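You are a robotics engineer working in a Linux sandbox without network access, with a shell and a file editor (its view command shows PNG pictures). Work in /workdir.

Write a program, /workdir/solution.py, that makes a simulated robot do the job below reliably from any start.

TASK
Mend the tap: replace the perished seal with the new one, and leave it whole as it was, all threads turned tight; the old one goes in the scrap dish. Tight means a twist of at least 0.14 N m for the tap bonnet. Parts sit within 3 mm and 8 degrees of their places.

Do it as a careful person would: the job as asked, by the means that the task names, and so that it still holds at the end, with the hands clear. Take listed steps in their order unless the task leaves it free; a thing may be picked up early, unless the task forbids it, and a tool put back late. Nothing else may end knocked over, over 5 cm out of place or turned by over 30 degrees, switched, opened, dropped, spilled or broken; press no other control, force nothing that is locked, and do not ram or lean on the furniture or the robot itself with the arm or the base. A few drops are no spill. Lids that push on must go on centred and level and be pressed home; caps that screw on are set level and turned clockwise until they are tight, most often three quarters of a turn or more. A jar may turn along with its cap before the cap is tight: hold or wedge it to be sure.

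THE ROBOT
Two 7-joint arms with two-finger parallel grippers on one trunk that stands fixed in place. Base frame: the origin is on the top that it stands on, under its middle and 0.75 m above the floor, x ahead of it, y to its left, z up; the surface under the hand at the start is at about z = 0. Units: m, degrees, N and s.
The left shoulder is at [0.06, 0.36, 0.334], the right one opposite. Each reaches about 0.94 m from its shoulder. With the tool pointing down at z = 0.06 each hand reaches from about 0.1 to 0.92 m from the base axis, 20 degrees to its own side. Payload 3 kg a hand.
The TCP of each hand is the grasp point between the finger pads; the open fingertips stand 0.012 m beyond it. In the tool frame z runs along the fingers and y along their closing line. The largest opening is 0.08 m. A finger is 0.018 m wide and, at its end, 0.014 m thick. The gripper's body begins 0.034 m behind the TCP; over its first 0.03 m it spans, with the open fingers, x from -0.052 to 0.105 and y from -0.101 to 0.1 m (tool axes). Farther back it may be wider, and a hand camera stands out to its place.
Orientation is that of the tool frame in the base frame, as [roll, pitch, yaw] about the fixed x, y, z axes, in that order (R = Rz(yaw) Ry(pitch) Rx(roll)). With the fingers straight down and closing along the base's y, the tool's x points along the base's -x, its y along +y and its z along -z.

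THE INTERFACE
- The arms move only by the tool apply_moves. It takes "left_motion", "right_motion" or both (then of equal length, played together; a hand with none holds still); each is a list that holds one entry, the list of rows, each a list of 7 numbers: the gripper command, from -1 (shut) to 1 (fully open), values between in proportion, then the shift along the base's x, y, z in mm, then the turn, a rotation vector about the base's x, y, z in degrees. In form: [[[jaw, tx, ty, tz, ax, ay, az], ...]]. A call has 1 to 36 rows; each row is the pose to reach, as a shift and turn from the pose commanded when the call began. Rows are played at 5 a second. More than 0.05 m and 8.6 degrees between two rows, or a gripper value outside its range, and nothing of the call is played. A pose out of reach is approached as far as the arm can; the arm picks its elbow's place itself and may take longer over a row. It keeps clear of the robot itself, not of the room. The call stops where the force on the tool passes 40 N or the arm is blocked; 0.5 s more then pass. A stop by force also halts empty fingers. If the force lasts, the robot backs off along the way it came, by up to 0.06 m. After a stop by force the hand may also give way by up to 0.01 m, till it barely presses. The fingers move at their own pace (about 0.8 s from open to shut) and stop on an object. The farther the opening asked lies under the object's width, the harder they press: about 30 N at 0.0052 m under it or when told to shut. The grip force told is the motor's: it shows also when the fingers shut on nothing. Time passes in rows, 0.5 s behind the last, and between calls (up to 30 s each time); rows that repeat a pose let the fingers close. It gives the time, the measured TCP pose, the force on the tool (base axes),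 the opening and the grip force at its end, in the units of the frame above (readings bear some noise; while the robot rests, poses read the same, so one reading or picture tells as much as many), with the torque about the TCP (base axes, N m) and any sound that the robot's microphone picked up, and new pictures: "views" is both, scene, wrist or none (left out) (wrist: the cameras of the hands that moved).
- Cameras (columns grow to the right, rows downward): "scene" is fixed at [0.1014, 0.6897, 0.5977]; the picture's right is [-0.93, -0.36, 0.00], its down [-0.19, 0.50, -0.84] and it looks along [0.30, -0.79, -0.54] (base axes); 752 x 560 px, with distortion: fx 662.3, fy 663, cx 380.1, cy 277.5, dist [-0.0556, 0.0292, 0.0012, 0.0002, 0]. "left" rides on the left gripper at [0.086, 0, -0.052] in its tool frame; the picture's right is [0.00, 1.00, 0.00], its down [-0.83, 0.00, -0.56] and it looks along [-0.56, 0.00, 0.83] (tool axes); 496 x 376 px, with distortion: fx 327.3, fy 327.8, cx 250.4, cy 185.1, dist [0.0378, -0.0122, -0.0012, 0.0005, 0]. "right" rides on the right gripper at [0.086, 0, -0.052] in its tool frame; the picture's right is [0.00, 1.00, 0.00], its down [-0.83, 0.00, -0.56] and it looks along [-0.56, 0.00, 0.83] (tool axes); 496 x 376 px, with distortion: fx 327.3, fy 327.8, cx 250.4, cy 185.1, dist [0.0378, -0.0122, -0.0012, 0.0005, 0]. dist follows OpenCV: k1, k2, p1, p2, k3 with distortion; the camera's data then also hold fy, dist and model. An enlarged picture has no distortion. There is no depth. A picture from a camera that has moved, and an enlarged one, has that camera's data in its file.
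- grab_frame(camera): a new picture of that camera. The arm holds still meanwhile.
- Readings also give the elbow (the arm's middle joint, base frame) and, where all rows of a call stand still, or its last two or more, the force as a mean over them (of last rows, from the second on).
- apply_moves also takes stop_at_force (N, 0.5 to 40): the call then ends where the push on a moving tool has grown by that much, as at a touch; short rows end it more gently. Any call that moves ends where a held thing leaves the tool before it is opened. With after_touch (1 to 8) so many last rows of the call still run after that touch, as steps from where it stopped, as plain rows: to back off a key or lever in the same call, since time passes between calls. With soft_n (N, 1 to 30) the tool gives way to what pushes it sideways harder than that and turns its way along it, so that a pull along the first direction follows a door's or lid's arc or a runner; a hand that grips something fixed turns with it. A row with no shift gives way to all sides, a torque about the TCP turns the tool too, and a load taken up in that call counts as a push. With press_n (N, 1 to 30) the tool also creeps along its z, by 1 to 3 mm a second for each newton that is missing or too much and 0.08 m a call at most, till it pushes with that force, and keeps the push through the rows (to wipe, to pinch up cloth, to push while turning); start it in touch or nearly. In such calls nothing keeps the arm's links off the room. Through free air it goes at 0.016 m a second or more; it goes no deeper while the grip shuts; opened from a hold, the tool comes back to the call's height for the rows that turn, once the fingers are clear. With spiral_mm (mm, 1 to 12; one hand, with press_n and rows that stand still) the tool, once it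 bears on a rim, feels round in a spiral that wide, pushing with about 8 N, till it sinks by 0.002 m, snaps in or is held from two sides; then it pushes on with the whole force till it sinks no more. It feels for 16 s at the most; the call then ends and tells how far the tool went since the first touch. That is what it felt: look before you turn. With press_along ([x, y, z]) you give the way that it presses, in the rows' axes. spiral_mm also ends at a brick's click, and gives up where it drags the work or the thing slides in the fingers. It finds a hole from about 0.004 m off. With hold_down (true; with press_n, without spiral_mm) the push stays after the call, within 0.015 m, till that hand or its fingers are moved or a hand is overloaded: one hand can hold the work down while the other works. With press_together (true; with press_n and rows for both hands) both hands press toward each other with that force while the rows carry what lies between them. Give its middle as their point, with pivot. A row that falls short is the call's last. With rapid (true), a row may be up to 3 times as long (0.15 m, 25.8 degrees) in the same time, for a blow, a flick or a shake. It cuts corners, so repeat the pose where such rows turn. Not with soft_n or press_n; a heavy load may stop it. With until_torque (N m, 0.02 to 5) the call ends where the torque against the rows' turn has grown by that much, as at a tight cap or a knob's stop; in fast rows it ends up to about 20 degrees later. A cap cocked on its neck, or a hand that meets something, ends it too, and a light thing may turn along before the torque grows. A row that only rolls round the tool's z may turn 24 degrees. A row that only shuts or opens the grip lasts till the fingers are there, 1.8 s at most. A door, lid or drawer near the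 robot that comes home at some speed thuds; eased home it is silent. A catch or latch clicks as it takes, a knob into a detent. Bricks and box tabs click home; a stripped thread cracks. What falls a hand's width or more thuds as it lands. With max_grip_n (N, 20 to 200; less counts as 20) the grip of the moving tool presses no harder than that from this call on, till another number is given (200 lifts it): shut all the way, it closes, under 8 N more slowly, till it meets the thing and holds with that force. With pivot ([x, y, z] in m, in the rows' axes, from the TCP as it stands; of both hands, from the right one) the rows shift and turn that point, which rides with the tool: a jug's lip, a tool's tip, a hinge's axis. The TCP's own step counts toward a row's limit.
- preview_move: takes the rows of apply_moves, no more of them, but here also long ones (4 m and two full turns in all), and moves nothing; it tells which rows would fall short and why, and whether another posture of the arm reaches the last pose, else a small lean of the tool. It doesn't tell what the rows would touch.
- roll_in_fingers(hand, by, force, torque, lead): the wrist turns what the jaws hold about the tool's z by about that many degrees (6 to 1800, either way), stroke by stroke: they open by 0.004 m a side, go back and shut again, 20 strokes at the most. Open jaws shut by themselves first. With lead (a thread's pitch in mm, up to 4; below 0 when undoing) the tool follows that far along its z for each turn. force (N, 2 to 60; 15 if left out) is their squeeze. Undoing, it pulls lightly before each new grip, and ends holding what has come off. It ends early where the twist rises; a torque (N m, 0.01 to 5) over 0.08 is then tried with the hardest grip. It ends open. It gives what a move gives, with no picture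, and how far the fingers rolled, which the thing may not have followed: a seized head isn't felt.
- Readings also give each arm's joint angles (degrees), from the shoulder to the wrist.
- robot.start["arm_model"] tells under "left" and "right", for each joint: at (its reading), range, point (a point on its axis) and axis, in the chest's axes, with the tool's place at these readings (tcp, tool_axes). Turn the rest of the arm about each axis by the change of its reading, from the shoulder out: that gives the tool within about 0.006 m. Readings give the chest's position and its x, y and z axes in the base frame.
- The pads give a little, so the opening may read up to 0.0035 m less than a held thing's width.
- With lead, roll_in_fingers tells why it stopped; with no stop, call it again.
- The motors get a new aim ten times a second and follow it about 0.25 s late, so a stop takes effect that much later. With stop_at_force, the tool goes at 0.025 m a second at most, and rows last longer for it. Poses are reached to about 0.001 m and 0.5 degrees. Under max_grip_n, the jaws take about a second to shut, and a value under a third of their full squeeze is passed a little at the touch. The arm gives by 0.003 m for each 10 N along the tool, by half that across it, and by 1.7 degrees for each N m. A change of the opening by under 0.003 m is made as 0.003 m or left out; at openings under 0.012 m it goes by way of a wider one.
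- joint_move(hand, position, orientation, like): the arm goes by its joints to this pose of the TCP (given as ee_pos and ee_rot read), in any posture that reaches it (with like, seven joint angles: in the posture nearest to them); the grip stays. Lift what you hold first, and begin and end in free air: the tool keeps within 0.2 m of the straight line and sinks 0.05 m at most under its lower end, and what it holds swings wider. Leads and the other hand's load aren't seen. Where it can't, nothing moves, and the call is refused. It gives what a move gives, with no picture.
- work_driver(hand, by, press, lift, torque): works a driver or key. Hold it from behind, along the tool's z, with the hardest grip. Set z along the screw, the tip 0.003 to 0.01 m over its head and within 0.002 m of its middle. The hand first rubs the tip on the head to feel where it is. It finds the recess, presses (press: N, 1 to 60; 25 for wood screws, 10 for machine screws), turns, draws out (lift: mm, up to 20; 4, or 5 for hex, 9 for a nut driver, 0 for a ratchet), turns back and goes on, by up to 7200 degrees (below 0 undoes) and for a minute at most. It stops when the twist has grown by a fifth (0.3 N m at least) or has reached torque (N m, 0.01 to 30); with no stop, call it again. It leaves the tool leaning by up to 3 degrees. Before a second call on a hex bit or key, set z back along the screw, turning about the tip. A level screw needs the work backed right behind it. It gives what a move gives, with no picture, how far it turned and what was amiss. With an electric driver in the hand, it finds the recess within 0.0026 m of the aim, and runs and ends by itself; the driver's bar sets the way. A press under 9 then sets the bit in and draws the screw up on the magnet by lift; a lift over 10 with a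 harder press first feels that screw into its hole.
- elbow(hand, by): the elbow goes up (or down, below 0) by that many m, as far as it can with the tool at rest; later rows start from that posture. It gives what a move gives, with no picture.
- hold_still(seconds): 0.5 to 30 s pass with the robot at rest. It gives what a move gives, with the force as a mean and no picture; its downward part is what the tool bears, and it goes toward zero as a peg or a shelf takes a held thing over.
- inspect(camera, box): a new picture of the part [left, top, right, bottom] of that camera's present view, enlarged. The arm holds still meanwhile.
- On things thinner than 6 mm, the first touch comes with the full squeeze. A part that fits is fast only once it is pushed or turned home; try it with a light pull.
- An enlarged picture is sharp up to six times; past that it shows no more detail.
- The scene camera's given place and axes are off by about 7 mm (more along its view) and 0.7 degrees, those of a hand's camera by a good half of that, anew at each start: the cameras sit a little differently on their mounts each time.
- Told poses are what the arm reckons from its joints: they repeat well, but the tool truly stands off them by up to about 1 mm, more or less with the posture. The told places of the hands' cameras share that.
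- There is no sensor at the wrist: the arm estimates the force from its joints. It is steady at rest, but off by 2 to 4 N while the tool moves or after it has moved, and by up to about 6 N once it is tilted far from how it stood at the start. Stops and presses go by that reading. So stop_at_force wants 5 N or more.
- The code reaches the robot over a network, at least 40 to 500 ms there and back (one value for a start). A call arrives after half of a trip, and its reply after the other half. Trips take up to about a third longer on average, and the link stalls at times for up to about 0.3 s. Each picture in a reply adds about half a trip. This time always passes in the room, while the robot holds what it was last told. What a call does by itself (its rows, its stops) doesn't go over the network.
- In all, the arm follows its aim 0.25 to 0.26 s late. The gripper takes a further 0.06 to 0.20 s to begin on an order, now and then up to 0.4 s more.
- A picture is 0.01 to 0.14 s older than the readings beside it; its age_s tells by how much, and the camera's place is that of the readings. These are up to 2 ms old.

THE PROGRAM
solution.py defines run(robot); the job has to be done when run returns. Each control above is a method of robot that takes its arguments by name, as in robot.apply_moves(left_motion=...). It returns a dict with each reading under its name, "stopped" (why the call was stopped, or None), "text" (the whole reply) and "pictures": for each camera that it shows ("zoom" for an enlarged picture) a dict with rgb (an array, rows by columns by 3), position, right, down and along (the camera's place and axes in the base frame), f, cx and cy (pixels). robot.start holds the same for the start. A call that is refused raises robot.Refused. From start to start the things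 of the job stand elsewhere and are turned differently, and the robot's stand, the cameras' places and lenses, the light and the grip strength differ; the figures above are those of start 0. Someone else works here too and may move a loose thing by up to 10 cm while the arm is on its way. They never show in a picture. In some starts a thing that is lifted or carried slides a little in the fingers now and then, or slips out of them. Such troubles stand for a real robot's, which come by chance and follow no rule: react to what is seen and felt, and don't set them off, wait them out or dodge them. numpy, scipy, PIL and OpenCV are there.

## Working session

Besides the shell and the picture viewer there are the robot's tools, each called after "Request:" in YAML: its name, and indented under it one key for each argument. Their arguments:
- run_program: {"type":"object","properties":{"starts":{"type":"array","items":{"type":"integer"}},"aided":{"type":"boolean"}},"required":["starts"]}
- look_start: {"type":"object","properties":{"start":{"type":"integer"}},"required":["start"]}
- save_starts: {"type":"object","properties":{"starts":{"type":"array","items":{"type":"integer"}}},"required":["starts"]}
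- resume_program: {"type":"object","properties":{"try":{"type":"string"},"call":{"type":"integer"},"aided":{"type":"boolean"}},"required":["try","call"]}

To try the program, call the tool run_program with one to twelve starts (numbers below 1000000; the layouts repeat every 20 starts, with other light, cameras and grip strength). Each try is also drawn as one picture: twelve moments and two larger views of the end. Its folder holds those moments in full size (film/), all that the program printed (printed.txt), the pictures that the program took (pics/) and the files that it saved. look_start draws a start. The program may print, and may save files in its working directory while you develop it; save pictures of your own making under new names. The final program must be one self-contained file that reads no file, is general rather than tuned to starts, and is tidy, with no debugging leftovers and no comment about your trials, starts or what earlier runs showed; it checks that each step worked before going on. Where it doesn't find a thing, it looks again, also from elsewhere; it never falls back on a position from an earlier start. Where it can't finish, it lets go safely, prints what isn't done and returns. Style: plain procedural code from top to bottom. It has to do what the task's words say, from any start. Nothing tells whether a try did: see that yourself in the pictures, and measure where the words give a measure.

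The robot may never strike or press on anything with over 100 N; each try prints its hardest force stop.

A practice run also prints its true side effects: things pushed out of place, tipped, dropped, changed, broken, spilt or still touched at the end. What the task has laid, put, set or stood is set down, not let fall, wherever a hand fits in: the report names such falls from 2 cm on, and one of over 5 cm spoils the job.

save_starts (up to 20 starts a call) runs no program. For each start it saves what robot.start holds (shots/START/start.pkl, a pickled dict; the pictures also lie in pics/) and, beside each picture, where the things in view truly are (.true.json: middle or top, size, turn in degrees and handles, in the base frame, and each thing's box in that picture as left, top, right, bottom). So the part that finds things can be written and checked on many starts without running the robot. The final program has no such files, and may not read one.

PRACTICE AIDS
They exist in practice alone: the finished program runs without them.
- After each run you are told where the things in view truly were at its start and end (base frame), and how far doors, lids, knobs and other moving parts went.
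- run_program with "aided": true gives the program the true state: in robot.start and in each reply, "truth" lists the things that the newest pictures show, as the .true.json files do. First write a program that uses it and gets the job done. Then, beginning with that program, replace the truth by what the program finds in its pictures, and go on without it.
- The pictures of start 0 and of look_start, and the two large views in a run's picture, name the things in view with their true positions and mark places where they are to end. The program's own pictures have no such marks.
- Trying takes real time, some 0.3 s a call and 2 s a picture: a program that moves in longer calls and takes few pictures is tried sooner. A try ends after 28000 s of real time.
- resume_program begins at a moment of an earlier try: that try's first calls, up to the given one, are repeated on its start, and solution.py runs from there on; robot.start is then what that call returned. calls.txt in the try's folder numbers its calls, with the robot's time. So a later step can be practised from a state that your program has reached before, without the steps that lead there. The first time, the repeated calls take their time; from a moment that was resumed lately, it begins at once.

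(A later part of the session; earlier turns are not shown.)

Request:
run_program:
  starts: [20,21,22,23,24,25,26,27,28,29,30,31]

```text
start 20: the program ran to its end; ended at 392 s after 164 calls; force stops 0; side effects: none; picture: runs/029_start20/film.png
truly, at the start (base frame, m): tap stand middle [0.346, -0.018, 0.049], turned -97.0 degrees; new seal middle [0.263, -0.203, 0.028], turned -134.0 degrees; tap bonnet middle [0.339, -0.017, 0.117], turned -97.0 degrees; tap scrap top [0.306, 0.179, 0.009], turned -89.0 degrees; tap leaflet middle [0.598, -0.063, 0.133], turned -91.0 degrees; scrap dish middle [0.306, 0.179, 0.016], turned -89.0 degrees; tap kit tray middle [0.354, 0.01, 0.007], turned -89.0 degrees
truly, at the end (base frame, m): tap stand middle [0.346, -0.018, 0.049], turned -97.0 degrees; new seal middle [0.339, -0.017, 0.098], turned -137.0 degrees; tap spring middle [0.34, -0.016, 0.098], turned -156.0 degrees; tap bonnet middle [0.339, -0.017, 0.117], turned -103.0 degrees; perished seal middle [0.304, 0.179, 0.032], turned -97.0 degrees; tap scrap top [0.306, 0.179, 0.009], turned -89.0 degrees
The tap is mended.

start 21: the program ran to its end; ended at 415 s after 193 calls; force stops 0; side effects: none; picture: runs/029_start21/film.png
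truly, at the start (base frame, m): tap stand middle [0.317, 0.051, 0.049], turned -86.0 degrees; new seal middle [0.254, -0.139, 0.028], turned 76.0 degrees; tap bonnet middle [0.309, 0.05, 0.117], turned -86.0 degrees; tap scrap top [0.261, 0.265, 0.009], turned -88.0 degrees; tap leaflet middle [0.571, 0.03, 0.133], turned -93.0 degrees; scrap dish middle [0.261, 0.265, 0.016], turned -88.0 degrees; tap kit tray middle [0.311, 0.097, 0.007], turned -88.0 degrees
truly, at the end (base frame, m): tap stand middle [0.316, 0.05, 0.049], turned -86.0 degrees; new seal middle [0.309, 0.05, 0.098], turned 76.0 degrees; tap spring middle [0.309, 0.05, 0.098], turned -159.0 degrees; tap bonnet middle [0.309, 0.05, 0.117], turned -86.0 degrees; perished seal middle [0.263, 0.266, 0.032], turned 19.0 degrees; tap scrap top [0.261, 0.265, 0.009], turned -88.0 degrees
Trouble: the fingers did not close on the spring
The tap is mended.

start 22: the program ran to its end; ended at 544 s after 224 calls; force stops 0; side effects: none; picture: runs/029_start22/film.png
truly, at the start (base frame, m): tap stand middle [0.251, -0.014, 0.049], turned -77.0 degrees; new seal middle [0.198, -0.262, 0.028], turned 49.0 degrees; tap bonnet middle [0.243, -0.016, 0.117], turned -77.0 degrees; tap scrap top [0.163, 0.138, 0.009], turned -81.0 degrees; tap leaflet middle [0.525, -0.028, 0.133], turned -92.0 degrees; tap kit tray middle [0.234, -0.022, 0.007], turned -81.0 degrees
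truly, at the end (base frame, m): tap stand middle [0.251, -0.014, 0.049], turned -77.0 degrees; tap spring middle [0.243, -0.015, 0.098], turned 67.0 degrees; tap bonnet middle [0.243, -0.016, 0.117], turned -76.0 degrees; perished seal middle [0.161, 0.14, 0.032], turned -61.0 degrees; tap scrap top [0.163, 0.138, 0.009], turned -81.0 degrees
Trouble: the spring is not where it was
The tap is mended.

start 23: the program ran to its end; ended at 862 s after 364 calls; force stops 0; side effects: none; picture: runs/029_start23/film.png
truly, at the start (base frame, m): tap stand middle [0.234, 0.003, 0.049], turned -99.0 degrees; new seal middle [0.156, -0.141, 0.028], turned -98.0 degrees; tap bonnet middle [0.227, 0.004, 0.117], turned -99.0 degrees; tap scrap top [0.192, 0.2, 0.009], turned -89.0 degrees; tap leaflet middle [0.523, 0.041, 0.133], turned -89.0 degrees; tap kit tray middle [0.241, 0.031, 0.007], turned -89.0 degrees
truly, at the end (base frame, m): tap stand middle [0.23, 0.002, 0.049], turned -98.0 degrees; new seal middle [0.223, 0.003, 0.098], turned -96.0 degrees; tap spring middle [0.224, 0.002, 0.098], turned -127.0 degrees; tap bonnet middle [0.165, 0.111, 0.019], turned 166.0 degrees; perished seal middle [0.19, 0.199, 0.032], turned -39.0 degrees; tap scrap top [0.192, 0.2, 0.009], turned -89.0 degrees
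Trouble: the bonnet does not go into the tap
Trouble: the bonnet slipped out of the fingers
Trouble: the bonnet is not to be seen
Trouble: something is in the way of the bonnet
Trouble: the bonnet slipped out of the fingers
Not done: screw the bonnet on tight

start 24: the program ran to its end; ended at 342 s after 164 calls; force stops 0; side effects: none; picture: runs/029_start24/film.png
truly, at the start (base frame, m): tap stand middle [0.379, -0.061, 0.049], turned -75.0 degrees; new seal middle [0.204, -0.172, 0.023], turned 28.0 degrees; tap bonnet middle [0.372, -0.063, 0.117], turned -75.0 degrees; tap scrap top [0.31, 0.126, 0.009], turned -88.0 degrees; tap leaflet middle [0.617, -0.232, 0.133], turned -88.0 degrees; tap kit tray middle [0.361, -0.042, 0.007], turned -88.0 degrees
truly, at the end (base frame, m): tap stand middle [0.379, -0.061, 0.049], turned -75.0 degrees; tap spring middle [0.372, -0.064, 0.098], turned -45.0 degrees; tap bonnet middle [0.372, -0.063, 0.117], turned -75.0 degrees
The tap is mended.

start 25: the program ran to its end; ended at 366 s after 169 calls; force stops 0; side effects: none; picture: runs/029_start25/film.png
truly, at the start (base frame, m): tap stand middle [0.333, -0.021, 0.049], turned -105.0 degrees; new seal middle [0.188, -0.037, 0.023], turned -108.0 degrees; tap bonnet middle [0.325, -0.019, 0.117], turned -105.0 degrees; tap scrap top [0.263, 0.14, 0.009], turned -86.0 degrees; tap leaflet middle [0.577, 0.058, 0.133], turned -91.0 degrees; scrap dish middle [0.263, 0.14, 0.016], turned -86.0 degrees
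truly, at the end (base frame, m): tap stand middle [0.332, -0.02, 0.049], turned -106.0 degrees; new seal middle [0.325, -0.019, 0.098], turned -105.0 degrees; tap spring middle [0.325, -0.018, 0.098], turned -121.0 degrees; tap bonnet middle [0.325, -0.018, 0.117], turned -108.0 degrees; perished seal middle [0.266, 0.141, 0.032], turned -105.0 degrees; tap scrap top [0.264, 0.14, 0.009], turned -86.0 degrees
The tap is mended.

start 26: the program ran to its end; ended at 403 s after 164 calls; force stops 0; side effects: none; picture: runs/029_start26/film.png
truly, at the start (base frame, m): tap stand middle [0.394, 0.096, 0.049], turned -77.0 degrees; new seal middle [0.293, -0.109, 0.028], turned -154.0 degrees; tap bonnet middle [0.386, 0.095, 0.117], turned -77.0 degrees; tap leaflet middle [0.619, 0.017, 0.133], turned -90.0 degrees; scrap dish middle [0.32, 0.255, 0.016], turned -91.0 degrees
truly, at the end (base frame, m): tap stand middle [0.394, 0.096, 0.049], turned -77.0 degrees; new seal middle [0.387, 0.095, 0.098], turned -170.0 degrees; tap bonnet middle [0.386, 0.095, 0.117], turned -77.0 degrees; perished seal middle [0.321, 0.257, 0.032], turned -91.0 degrees; tap scrap top [0.32, 0.255, 0.009], turned -91.0 degrees
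The tap is mended.

start 27: the program ran to its end; ended at 416 s after 172 calls; force stops 0; side effects: none; picture: runs/029_start27/film.png
truly, at the start (base frame, m): tap stand middle [0.28, -0.029, 0.049], turned -99.0 degrees; new seal middle [0.207, -0.131, 0.028], turned 32.0 degrees; tap bonnet middle [0.273, -0.028, 0.117], turned -99.0 degrees; tap scrap top [0.254, 0.147, 0.009], turned -96.0 degrees; tap leaflet middle [0.559, -0.076, 0.133], turned -89.0 degrees; scrap dish middle [0.254, 0.147, 0.016], turned -96.0 degrees; tap kit tray middle [0.282, -0.027, 0.007], turned -96.0 degrees
truly, at the end (base frame, m): tap stand middle [0.28, -0.03, 0.049], turned -99.0 degrees; tap spring middle [0.274, -0.03, 0.098], turned -97.0 degrees; tap bonnet middle [0.273, -0.029, 0.117], turned -100.0 degrees; tap scrap top [0.254, 0.147, 0.009], turned -96.0 degrees
The tap is mended.

start 28: the program ran to its end; ended at 346 s after 164 calls; force stops 0; side effects: none; picture: runs/029_start28/film.png
truly, at the start (base frame, m): tap stand middle [0.308, -0.007, 0.049], turned -106.0 degrees; new seal middle [0.231, -0.213, 0.028], turned -160.0 degrees; tap bonnet middle [0.301, -0.005, 0.117], turned -106.0 degrees; tap scrap top [0.294, 0.14, 0.009], turned -92.0 degrees; tap leaflet middle [0.61, -0.038, 0.133], turned -84.0 degrees; scrap dish middle [0.294, 0.14, 0.016], turned -92.0 degrees; tap kit tray middle [0.333, -0.032, 0.007], turned -92.0 degrees
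truly, at the end (base frame, m): tap stand middle [0.308, -0.007, 0.049], turned -107.0 degrees; tap spring middle [0.301, -0.004, 0.098], turned -106.0 degrees; tap bonnet middle [0.301, -0.004, 0.117], turned -106.0 degrees; perished seal middle [0.295, 0.137, 0.032], turned -76.0 degrees; tap scrap top [0.294, 0.14, 0.009], turned -92.0 degrees
The tap is mended.

start 29: the program ran to its end; ended at 393 s after 170 calls; force stops 0; side effects: none; picture: runs/029_start29/film.png
truly, at the start (base frame, m): tap stand middle [0.375, -0.043, 0.049], turned -90.0 degrees; new seal middle [0.27, -0.087, 0.028], turned 172.0 degrees; tap bonnet middle [0.367, -0.043, 0.117], turned -90.0 degrees; tap scrap top [0.272, 0.107, 0.009], turned -84.0 degrees; tap leaflet middle [0.614, 0.015, 0.133], turned -87.0 degrees; tap kit tray middle [0.335, -0.057, 0.007], turned -84.0 degrees
truly, at the end (base frame, m): tap stand middle [0.375, -0.042, 0.049], turned -90.0 degrees; new seal middle [0.368, -0.043, 0.098], turned 170.0 degrees; tap spring middle [0.368, -0.042, 0.098], turned -105.0 degrees; tap bonnet middle [0.367, -0.042, 0.117], turned -91.0 degrees; perished seal middle [0.271, 0.107, 0.032], turned -90.0 degrees; tap scrap top [0.272, 0.108, 0.009], turned -84.0 degrees
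The tap is mended.

start 30: the program ran to its end; ended at 339 s after 164 calls; force stops 0; side effects: none; picture: runs/029_start30/film.png
truly, at the start (base frame, m): tap stand middle [0.373, -0.009, 0.049], turned -85.0 degrees; new seal middle [0.339, -0.244, 0.028], turned 11.0 degrees; tap bonnet middle [0.366, -0.009, 0.117], turned -85.0 degrees; tap scrap top [0.298, 0.161, 0.009], turned -89.0 degrees; tap leaflet middle [0.621, 0.088, 0.133], turned -87.0 degrees; scrap dish middle [0.298, 0.161, 0.016], turned -89.0 degrees; tap kit tray middle [0.345, -0.009, 0.007], turned -89.0 degrees
truly, at the end (base frame, m): tap stand middle [0.373, -0.009, 0.049], turned -85.0 degrees; tap spring middle [0.366, -0.01, 0.098], turned -100.0 degrees; tap bonnet middle [0.366, -0.009, 0.117], turned -85.0 degrees; perished seal middle [0.295, 0.161, 0.032], turned -85.0 degrees; tap scrap top [0.298, 0.161, 0.009], turned -89.0 degrees
The tap is mended.

start 31: the program ran to its end; ended at 526 s after 243 calls; force stops 0; side effects: none; picture: runs/029_start31/film.png
truly, at the start (base frame, m): tap stand middle [0.321, 0.088, 0.049], turned -103.0 degrees; new seal middle [0.193, -0.154, 0.028], turned -178.0 degrees; tap bonnet middle [0.313, 0.09, 0.117], turned -103.0 degrees; tap scrap top [0.257, 0.25, 0.009], turned -91.0 degrees; tap leaflet middle [0.551, 0.014, 0.133], turned -86.0 degrees; scrap dish middle [0.257, 0.25, 0.016], turned -91.0 degrees
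truly, at the end (base frame, m): tap stand middle [0.321, 0.089, 0.049], turned -103.0 degrees; new seal middle [0.314, 0.091, 0.098], turned -178.0 degrees; tap spring middle [0.314, 0.091, 0.098], turned -104.0 degrees; tap bonnet middle [0.314, 0.09, 0.117], turned -105.0 degrees; perished seal middle [0.258, 0.25, 0.032], turned -58.0 degrees; tap scrap top [0.258, 0.251, 0.009], turned -91.0 degrees
Trouble: the bonnet does not go into the tap
The tap is mended.
```

```bash
cd /workdir; ls; ls dev runs | head -100; wc -l dev/p*.py; cat build.sh final.py; cat dev/sum.sh
```

```text
__pycache__
build.sh
dev
final.py
pics
runs
shots
solution.py
start0
dev:
base.py
dbg.py
e1.py
e10.py
e11.py
e12.py
e13.py
e2.py
e3.py
e4.py
e5.py
e6.py
e7.py
e8.py
e9.py
fault.py
fault2.py
lib.py
mkspring.py
mont.py
off.py
old
p1_motion.py
p2_survey.py
p3_fit.py
p4_find.py
p5_plan.py
p6_job.py
show.py
smoke.py
sum.sh
t10.py
t11.py
t12.py
t13.py
t14.py
t15.py
t16.py
t17.py
t18.py
t19.py
t2.py
t20.py
t21.py
t22.py
t3.py
t4.py
t5.py
t6.py
t7.py
t8.py
t9.py
t_show.py
t_survey.py

runs:
002_start0
003_start0
004_start0
005_start0
006_start10
006_start11
006_start13
006_start14
006_start16
006_start18
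006_start2
006_start3
006_start4
006_start6
007_start1
007_start3
007_start5
007_start7
008_start0
008_start1
008_start13
008_start16
008_start18
008_start2
008_start3
008_start4
008_start6
008_start7
008_start8
008_start9
009_start0
010_start0
011_start0
011_start1
011_start10
011_start11
011_start12
011_start14
011_start15
011_start17
011_start19
011_start3
011_start5
  192 dev/p1_motion.py
   83 dev/p2_survey.py
  237 dev/p3_fit.py
  199 dev/p4_find.py
  216 dev/p5_plan.py
  374 dev/p6_job.py
 1301 total
cd /workdir && cat dev/p[1-6]_*.py dev/dbg.py $1 > solution.py && python -m py_compile solution.py
"""Join the parts into solution.py without the development notes."""
import glob, re, ast, builtins
s = ''.join(open(f).read() for f in sorted(glob.glob('/workdir/dev/p[1-6]_*.py')))
s = ''.join(l for l in s.splitlines(True) if not re.match(r'\s*(note\(|chosen = )', l))
open('/workdir/solution.py', 'w').write(s)
tree = ast.parse(s)
loads = {n.id for n in ast.walk(tree) if isinstance(n, ast.Name) and isinstance(n.ctx, ast.Load)}
stores = {n.id for n in ast.walk(tree) if isinstance(n, ast.Name) and isinstance(n.ctx, ast.Store)} | {n.name for n in ast.walk(tree) if isinstance(n, (ast.FunctionDef, ast.ExceptHandler))} | {n.arg for n in ast.walk(tree) if isinstance(n, ast.arg)} | {(n.asname or n.name) for n in ast.walk(tree) if isinstance(n, ast.alias)}
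print('unused', stores - loads - {'run', '_', None}, 'undefined', loads - stores - set(dir(builtins)), 'lines', s.count('\n'), 'longest', max(map(len, s.splitlines())))
for f in tree.body:
    if isinstance(f, ast.FunctionDef):
        L = {n.id for n in ast.walk(f) if isinstance(n, ast.Name) and isinstance(n.ctx, ast.Load)}
        S = {n.id for n in ast.walk(f) if isinstance(n, ast.Name) and isinstance(n.ctx, ast.Store)} | {n.arg for n in ast.walk(f) if isinstance(n, ast.arg)}
        if S - L - {'_'}: print(f.name, 'unused', S - L - {'_'})
for r in "$@"; do echo "== $r"; grep -E "^(   n|Trouble|Not|The|FAULT|   !)" $r/trace.txt | grep -vE "n (plate|dish|spot|wound [0-9]{3}\.|tap 0.[4-9][0-9]* \[ ?-?0\.[0-9]* +-?0\.)|n (spring|bonnet|... seal) 0.24$|thud" | sed -E "s/^   n //; s/ +/ /g; s/'//g" | uniq | cut -c1-110 | tr '\n' '|' | cut -c1-${W:-2600}; echo; done
```

```bash
cd /workdir; cat dev/p1_motion.py dev/p2_survey.py
```

```text
from itertools import product

import cv2
import numpy as np
from scipy.spatial import cKDTree
from scipy.spatial.transform import Rotation

HANDS = ("left", "right")
SIDE = {"left": 1, "right": -1}
OTHER = {"left": "right", "right": "left"}
X, Y, Z = np.eye(3)

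arms = {}
world = {}


# ---------------------------------------------------------------- geometry

def unit(v):
    return v / max(np.linalg.norm(v), 1e-12)


def turn(axis, degrees=1.0):
    return cv2.Rodrigues(np.radians(degrees) * np.asarray(axis, float))[0]


def turn_between(a, b):
    """The rotation vector (degrees, base axes) that takes frame a to frame b."""
    return Rotation.from_matrix(b @ a.T).as_rotvec(degrees=True)


def wrap(angle, period=360):
    return (angle + period / 2) % period - period / 2


def heading(v):
    return np.degrees(np.arctan2(v[1], v[0]))


def downward(yaw, lean=0.0):
    """A tool frame with the fingers down; a positive lean raises the camera's side."""
    return turn(Z, yaw) @ turn(Y, lean) @ np.diag([-1.0, 1.0, -1.0])


def yaw_of(frame):
    return heading(frame[:, 1]) - 90


def at_height(p, z):
    return np.array([p[0], p[1], z])


def tilt_of(frame):
    return np.degrees(np.arccos(np.clip(frame[2, 2], -1, 1)))


def apart(a, b):
    return np.linalg.norm((a - b)[..., :2], axis=-1)


def lattice(xs, ys, zs):
    return np.stack(np.meshgrid(xs, ys, zs), -1).reshape(-1, 3)


def ring(radius, heights, count=24):
    """Points round the z axis at one height or at several."""
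    angles, zs = (a.ravel() for a in np.meshgrid(np.arange(count) * 2 * np.pi / count, heights))
    return np.column_stack([radius * np.cos(angles), radius * np.sin(angles), zs])


# ---------------------------------------------------------------- the arms

def chain(hand, joints):
    """The tool's place and frame, and each joint's point and axis, at these joint angles."""
    model = arms[hand]["model"]
    frame, origin, points, axes = np.eye(3), world["chest"], [], []
    for axis, point, angle in zip(model["axis"], model["point"], joints - model["at"]):
        points.append(origin + frame @ point)
        axes.append(frame @ axis)
        frame = frame @ turn(axis, angle)
        origin = points[-1] - frame @ point
    return origin + frame @ model["tcp"], frame @ model["tool_axes"].T, np.array(points), np.array(axes)


def middle_yaw(hand, p):
    """The tool's yaw over p with the last joint in the middle of its range."""
    model = arms[hand]["model"]
    return heading(p - model["point"][0]) + SIDE[hand] * model["range"][6].mean()


def posture(hand, p, frame):
    """Elbow-up joint angles for a tool pose, and how far they are from a limit, a stretched arm or a flip of the wrist."""
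    model = arms[hand]["model"]
    low, high = model["range"].T
    middle = (low + high) / 2
    joints = np.array([-SIDE[hand] * heading(p - model["point"][0]), 15, 0, 130, 0, 40,
                       middle[6] + SIDE[hand] * wrap(yaw_of(frame) - middle_yaw(hand, p))])
    freedom = np.array([1, 1, 0.3, 1, 1, 1, 1])
    for _ in range(30):
        tcp, tool, points, axes = chain(hand, joints)
        error = np.r_[p - tcp, 0.3 * np.radians(turn_between(tool, frame))]
        if np.linalg.norm(error) < 0.001:
            joints[6] = middle[6] + wrap(joints[6] - middle[6])
            return joints, min(*(joints - low), *(high - joints), joints[3] - 30, 90 - abs(joints[4]))
        jacobian = np.vstack([np.cross(axes, tcp - points).T, 0.3 * axes.T]) * freedom
        step = np.degrees(freedom * (jacobian.T @ np.linalg.solve(jacobian @ jacobian.T + 2e-4 * np.eye(6), error)))
        joints = joints + step * min(1, 20 / np.abs(step).max())
    return joints, -90.0


def take_in(reply):
    """Keep the readings of a reply."""
    for hand in HANDS:
        arms[hand].update(p=np.array(reply[hand + "_ee_pos"]),
                          frame=Rotation.from_euler("xyz", reply[hand + "_ee_rot"], degrees=True).as_matrix(),
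                          force=np.array(reply[hand + "_ft_force"]), torque=np.array(reply[hand + "_wrist_torque"]),
                          opening=reply[hand + "_opening"], joints=np.array(reply[hand + "_joint angles"]))
    return reply


def track(arm, p, frame, touched, stopped):
    """Rows count from the commanded pose, which is not told: follow it from the last row and from the readings."""
    if touched:
        start, way = arm["aim"][0], unit(p - arm["aim"][0])
        p = start + way * (way @ (arm["p"] - start))
    elif stopped:
        p, frame = arm["p"], arm["frame"]
    elif arm["gap"] or arm["held"]:
        off, twist = arm["p"] - p, turn_between(frame, arm["frame"])
        p = p + off - unit(off) * min(0.75 * np.linalg.norm(off), 0.0006)
        frame = turn(twist - unit(twist) * min(0.75 * np.linalg.norm(twist), 0.5)) @ frame
    arm["aim"] = p, frame


def play(robot, hand, poses, **options):
    """Take a hand through poses. True if a touch or a twist that the options watch for stopped it."""
    arm = arms[hand]
    for first in range(0, len(poses), 36):
        (p0, frame0), part = arm["aim"], poses[first:first + 36]
        rows = [[arm["gap"] / 0.04 - 1, *(1000 * (p - p0)).tolist(), *turn_between(frame0, frame).tolist()] for p, frame in part]
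        reply = take_in(robot.apply_moves(**{hand + "_motion": [rows]}, **options))
        stopped, short = reply["stopped"] or "", "out of reach" in reply["text"]
        track(arm, *part[-1], "row's line" in reply["text"], stopped or short or "spiral_mm" in options)
        if arm["held"] and ("left the tool" in stopped or arm["opening"] < 0.003):
            name, arm["held"] = arm["held"]["name"], None
            world["last"][name] = arm["p"]
            raise RuntimeError(f"the {name} slipped out of the fingers")
        if short or (stopped and not options.keys() & {"stop_at_force", "until_torque", "soft_n", "spiral_mm"}):
            raise RuntimeError(f"the {hand} hand did not get through")
        if stopped:
            return True
    return False


def line(hand, start, end, step):
    """Poses from start to end, eased at both ends, turning the way that the last joint allows."""
    (p0, frame0), (p1, frame1) = start, end
    yaw0, yaw1 = (middle_yaw(hand, p) + wrap(yaw_of(frame) - middle_yaw(hand, p)) for p, frame in (start, end))
    lean = turn_between(turn(Z, -yaw0) @ frame0, turn(Z, -yaw1) @ frame1)
    count = int(1.3 * max(np.linalg.norm(p1 - p0) / step, (abs(yaw1 - yaw0) + np.linalg.norm(lean)) / 8.4)) + 1
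    shares = np.arange(1, count + 1) / count
    shares -= 0.3 * np.sin(2 * np.pi * shares) / (2 * np.pi)
    return [(p0 + s * (p1 - p0), turn(Z, yaw0 + s * (yaw1 - yaw0)) @ turn(lean, s) @ turn(Z, -yaw0) @ frame0)
            for s in shares]


def go(robot, hand, p, frame, step=0.012, **options):
    return play(robot, hand, line(hand, arms[hand]["aim"], (p, frame), step), **options)


def shift(robot, hand, by, step=0.012, **options):
    p, frame = arms[hand]["aim"]
    return go(robot, hand, p + by, frame, step, **options)


def jaws(robot, hand, gap, **options):
    arms[hand]["gap"] = float(min(gap, 0.08))
    play(robot, hand, [arms[hand]["aim"]] * (5 if gap == 0 else 2), **options)


def begin(robot):
    world.clear()
    unseen = 9 * X, np.eye(3)
    world.update(chest=np.array(robot.start["chest position"]), tray=unseen, plate=unseen, dish=unseen, tap=unseen[0],
                 fence=np.zeros((0, 3)), bumps=np.zeros((0, 3)), parts={}, seated=set(), last={}, misses=[], balked=[],
                 surveys=0, hand="left")
    for hand in HANDS:
        arms[hand] = {"gap": 0.08, "held": None, "mount": (np.array([0.086, 0, -0.052]), turn(Y, -34.2) @ turn(Z, 90)),
                      "model": {key: np.array(value) for key, value in robot.start["arm_model"][hand].items()}}
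    take_in(robot.start)
    for arm in arms.values():
        arm["aim"] = arm["p"], arm["frame"]


# ---------------------------------------------------------------- pictures

def view_of(hand, picture):
    """A picture with its lens and with the camera's pose, as the tool and the mount give it."""
    arm = arms[hand]
    view = {"hand": hand, "tool": (arm["p"], arm["frame"]), "rgb": picture["rgb"], "dist": np.array(picture.get("dist", np.zeros(5))),
            "focal": np.array([picture["f"], picture.get("fy", picture["f"])]), "centre": np.array([picture["cx"], picture["cy"]])}
    mount(view, *arm["mount"])
    return view


def mount(view, place, axes):
    """Take it that the view's camera sits on its tool at this place and with these axes."""
    p, frame = view["tool"]
    arms[view["hand"]]["mount"] = place, axes
    view.update(position=p + frame @ place, axes=frame @ axes)


def wide(robot, hand):
    return view_of(hand, robot.grab_frame(camera=hand)["pictures"][hand])


def zoom(robot, hand, p, radius):
    """An enlarged view of what lies round a point."""
    view = view_of(hand, robot.start["pictures"][hand])
    size = np.array(view["rgb"].shape[1::-1])
    half = size * min(0.5, radius * view["focal"][0] / max((p - view["position"]) @ view["axes"][:, 2], 0.05) / size[1])
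    centre = np.clip(project(view, p), half, size - half)
    box = np.r_[centre - half, centre + half].astype(int).tolist()
    return view_of(hand, robot.inspect(camera=hand, box=box)["pictures"]["zoom"])


def project(view, points):
    local = (points - view["position"]) @ view["axes"]
    depth = np.maximum(local[..., 2], 1e-3)
    x, y = local[..., 0] / depth, local[..., 1] / depth
    k1, k2, p1, p2, k3 = view["dist"]
    r2 = np.minimum(x * x + y * y, 1.5)
    gain = 1 + r2 * (k1 + r2 * (k2 + r2 * k3)) + np.clip(2 * p1 * y + 2 * p2 * x, -0.1, 0.1)
    return view["centre"] + view["focal"] * np.stack([x * gain + p2 * r2, y * gain + p1 * r2], -1)


def on_level(view, pixel, z):
    """The point at height z that a pixel shows."""
    bent = (np.asarray(pixel, float) - view["centre"]) / view["focal"]
    ray = view["axes"] @ np.r_[cv2.undistortPoints(bent.reshape(1, 1, 2), np.eye(3), view["dist"]).ravel(), 1]
    return view["position"] + ray * (z - view["position"][2]) / min(ray[2], -0.01)


def tints(view, blur=1.0):
    """Log red/green, log blue/green and log brightness."""
    logs = np.log(cv2.GaussianBlur(view["rgb"].astype(np.float32), (0, 0), blur) + 4)
    cast = arms[view["hand"]].get("cast", (0, 0))
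    return np.dstack([logs[..., 0] - logs[..., 1] - cast[0], logs[..., 2] - logs[..., 1] - cast[1], logs[..., 1]]).astype(np.float32)


def coloured(tint, colour):
    red, blue = tint[..., 0], tint[..., 1]
    if colour == "green":
        return (red < -0.17) & (blue < -0.08)
    if colour == "grey":
        return (np.abs(red) < 0.15) & (np.abs(blue) < 0.13)
    if colour == "blue":
        return (blue - red > 0.45) & (blue > 0.05)
    if colour == "brown":
        return (red - blue > 0.6) & (blue < -0.42)
    return (red > 0.5) & (blue > -0.2)


def blobs(mask, least):
    """The mask's connected patches, largest first."""
    count, labels, stats, _ = cv2.connectedComponentsWithStats(mask.astype(np.uint8))
    return [labels == i for i in sorted(range(1, count), key=lambda i: -stats[i, 4]) if stats[i, 4] >= least]


def opened(mask, size):
    return cv2.morphologyEx(mask.astype(np.uint8), cv2.MORPH_OPEN, cv2.getStructuringElement(cv2.MORPH_ELLIPSE, (size, size))) > 0


def middle_of(mask):
    return np.argwhere(mask).mean(0)[::-1]
```

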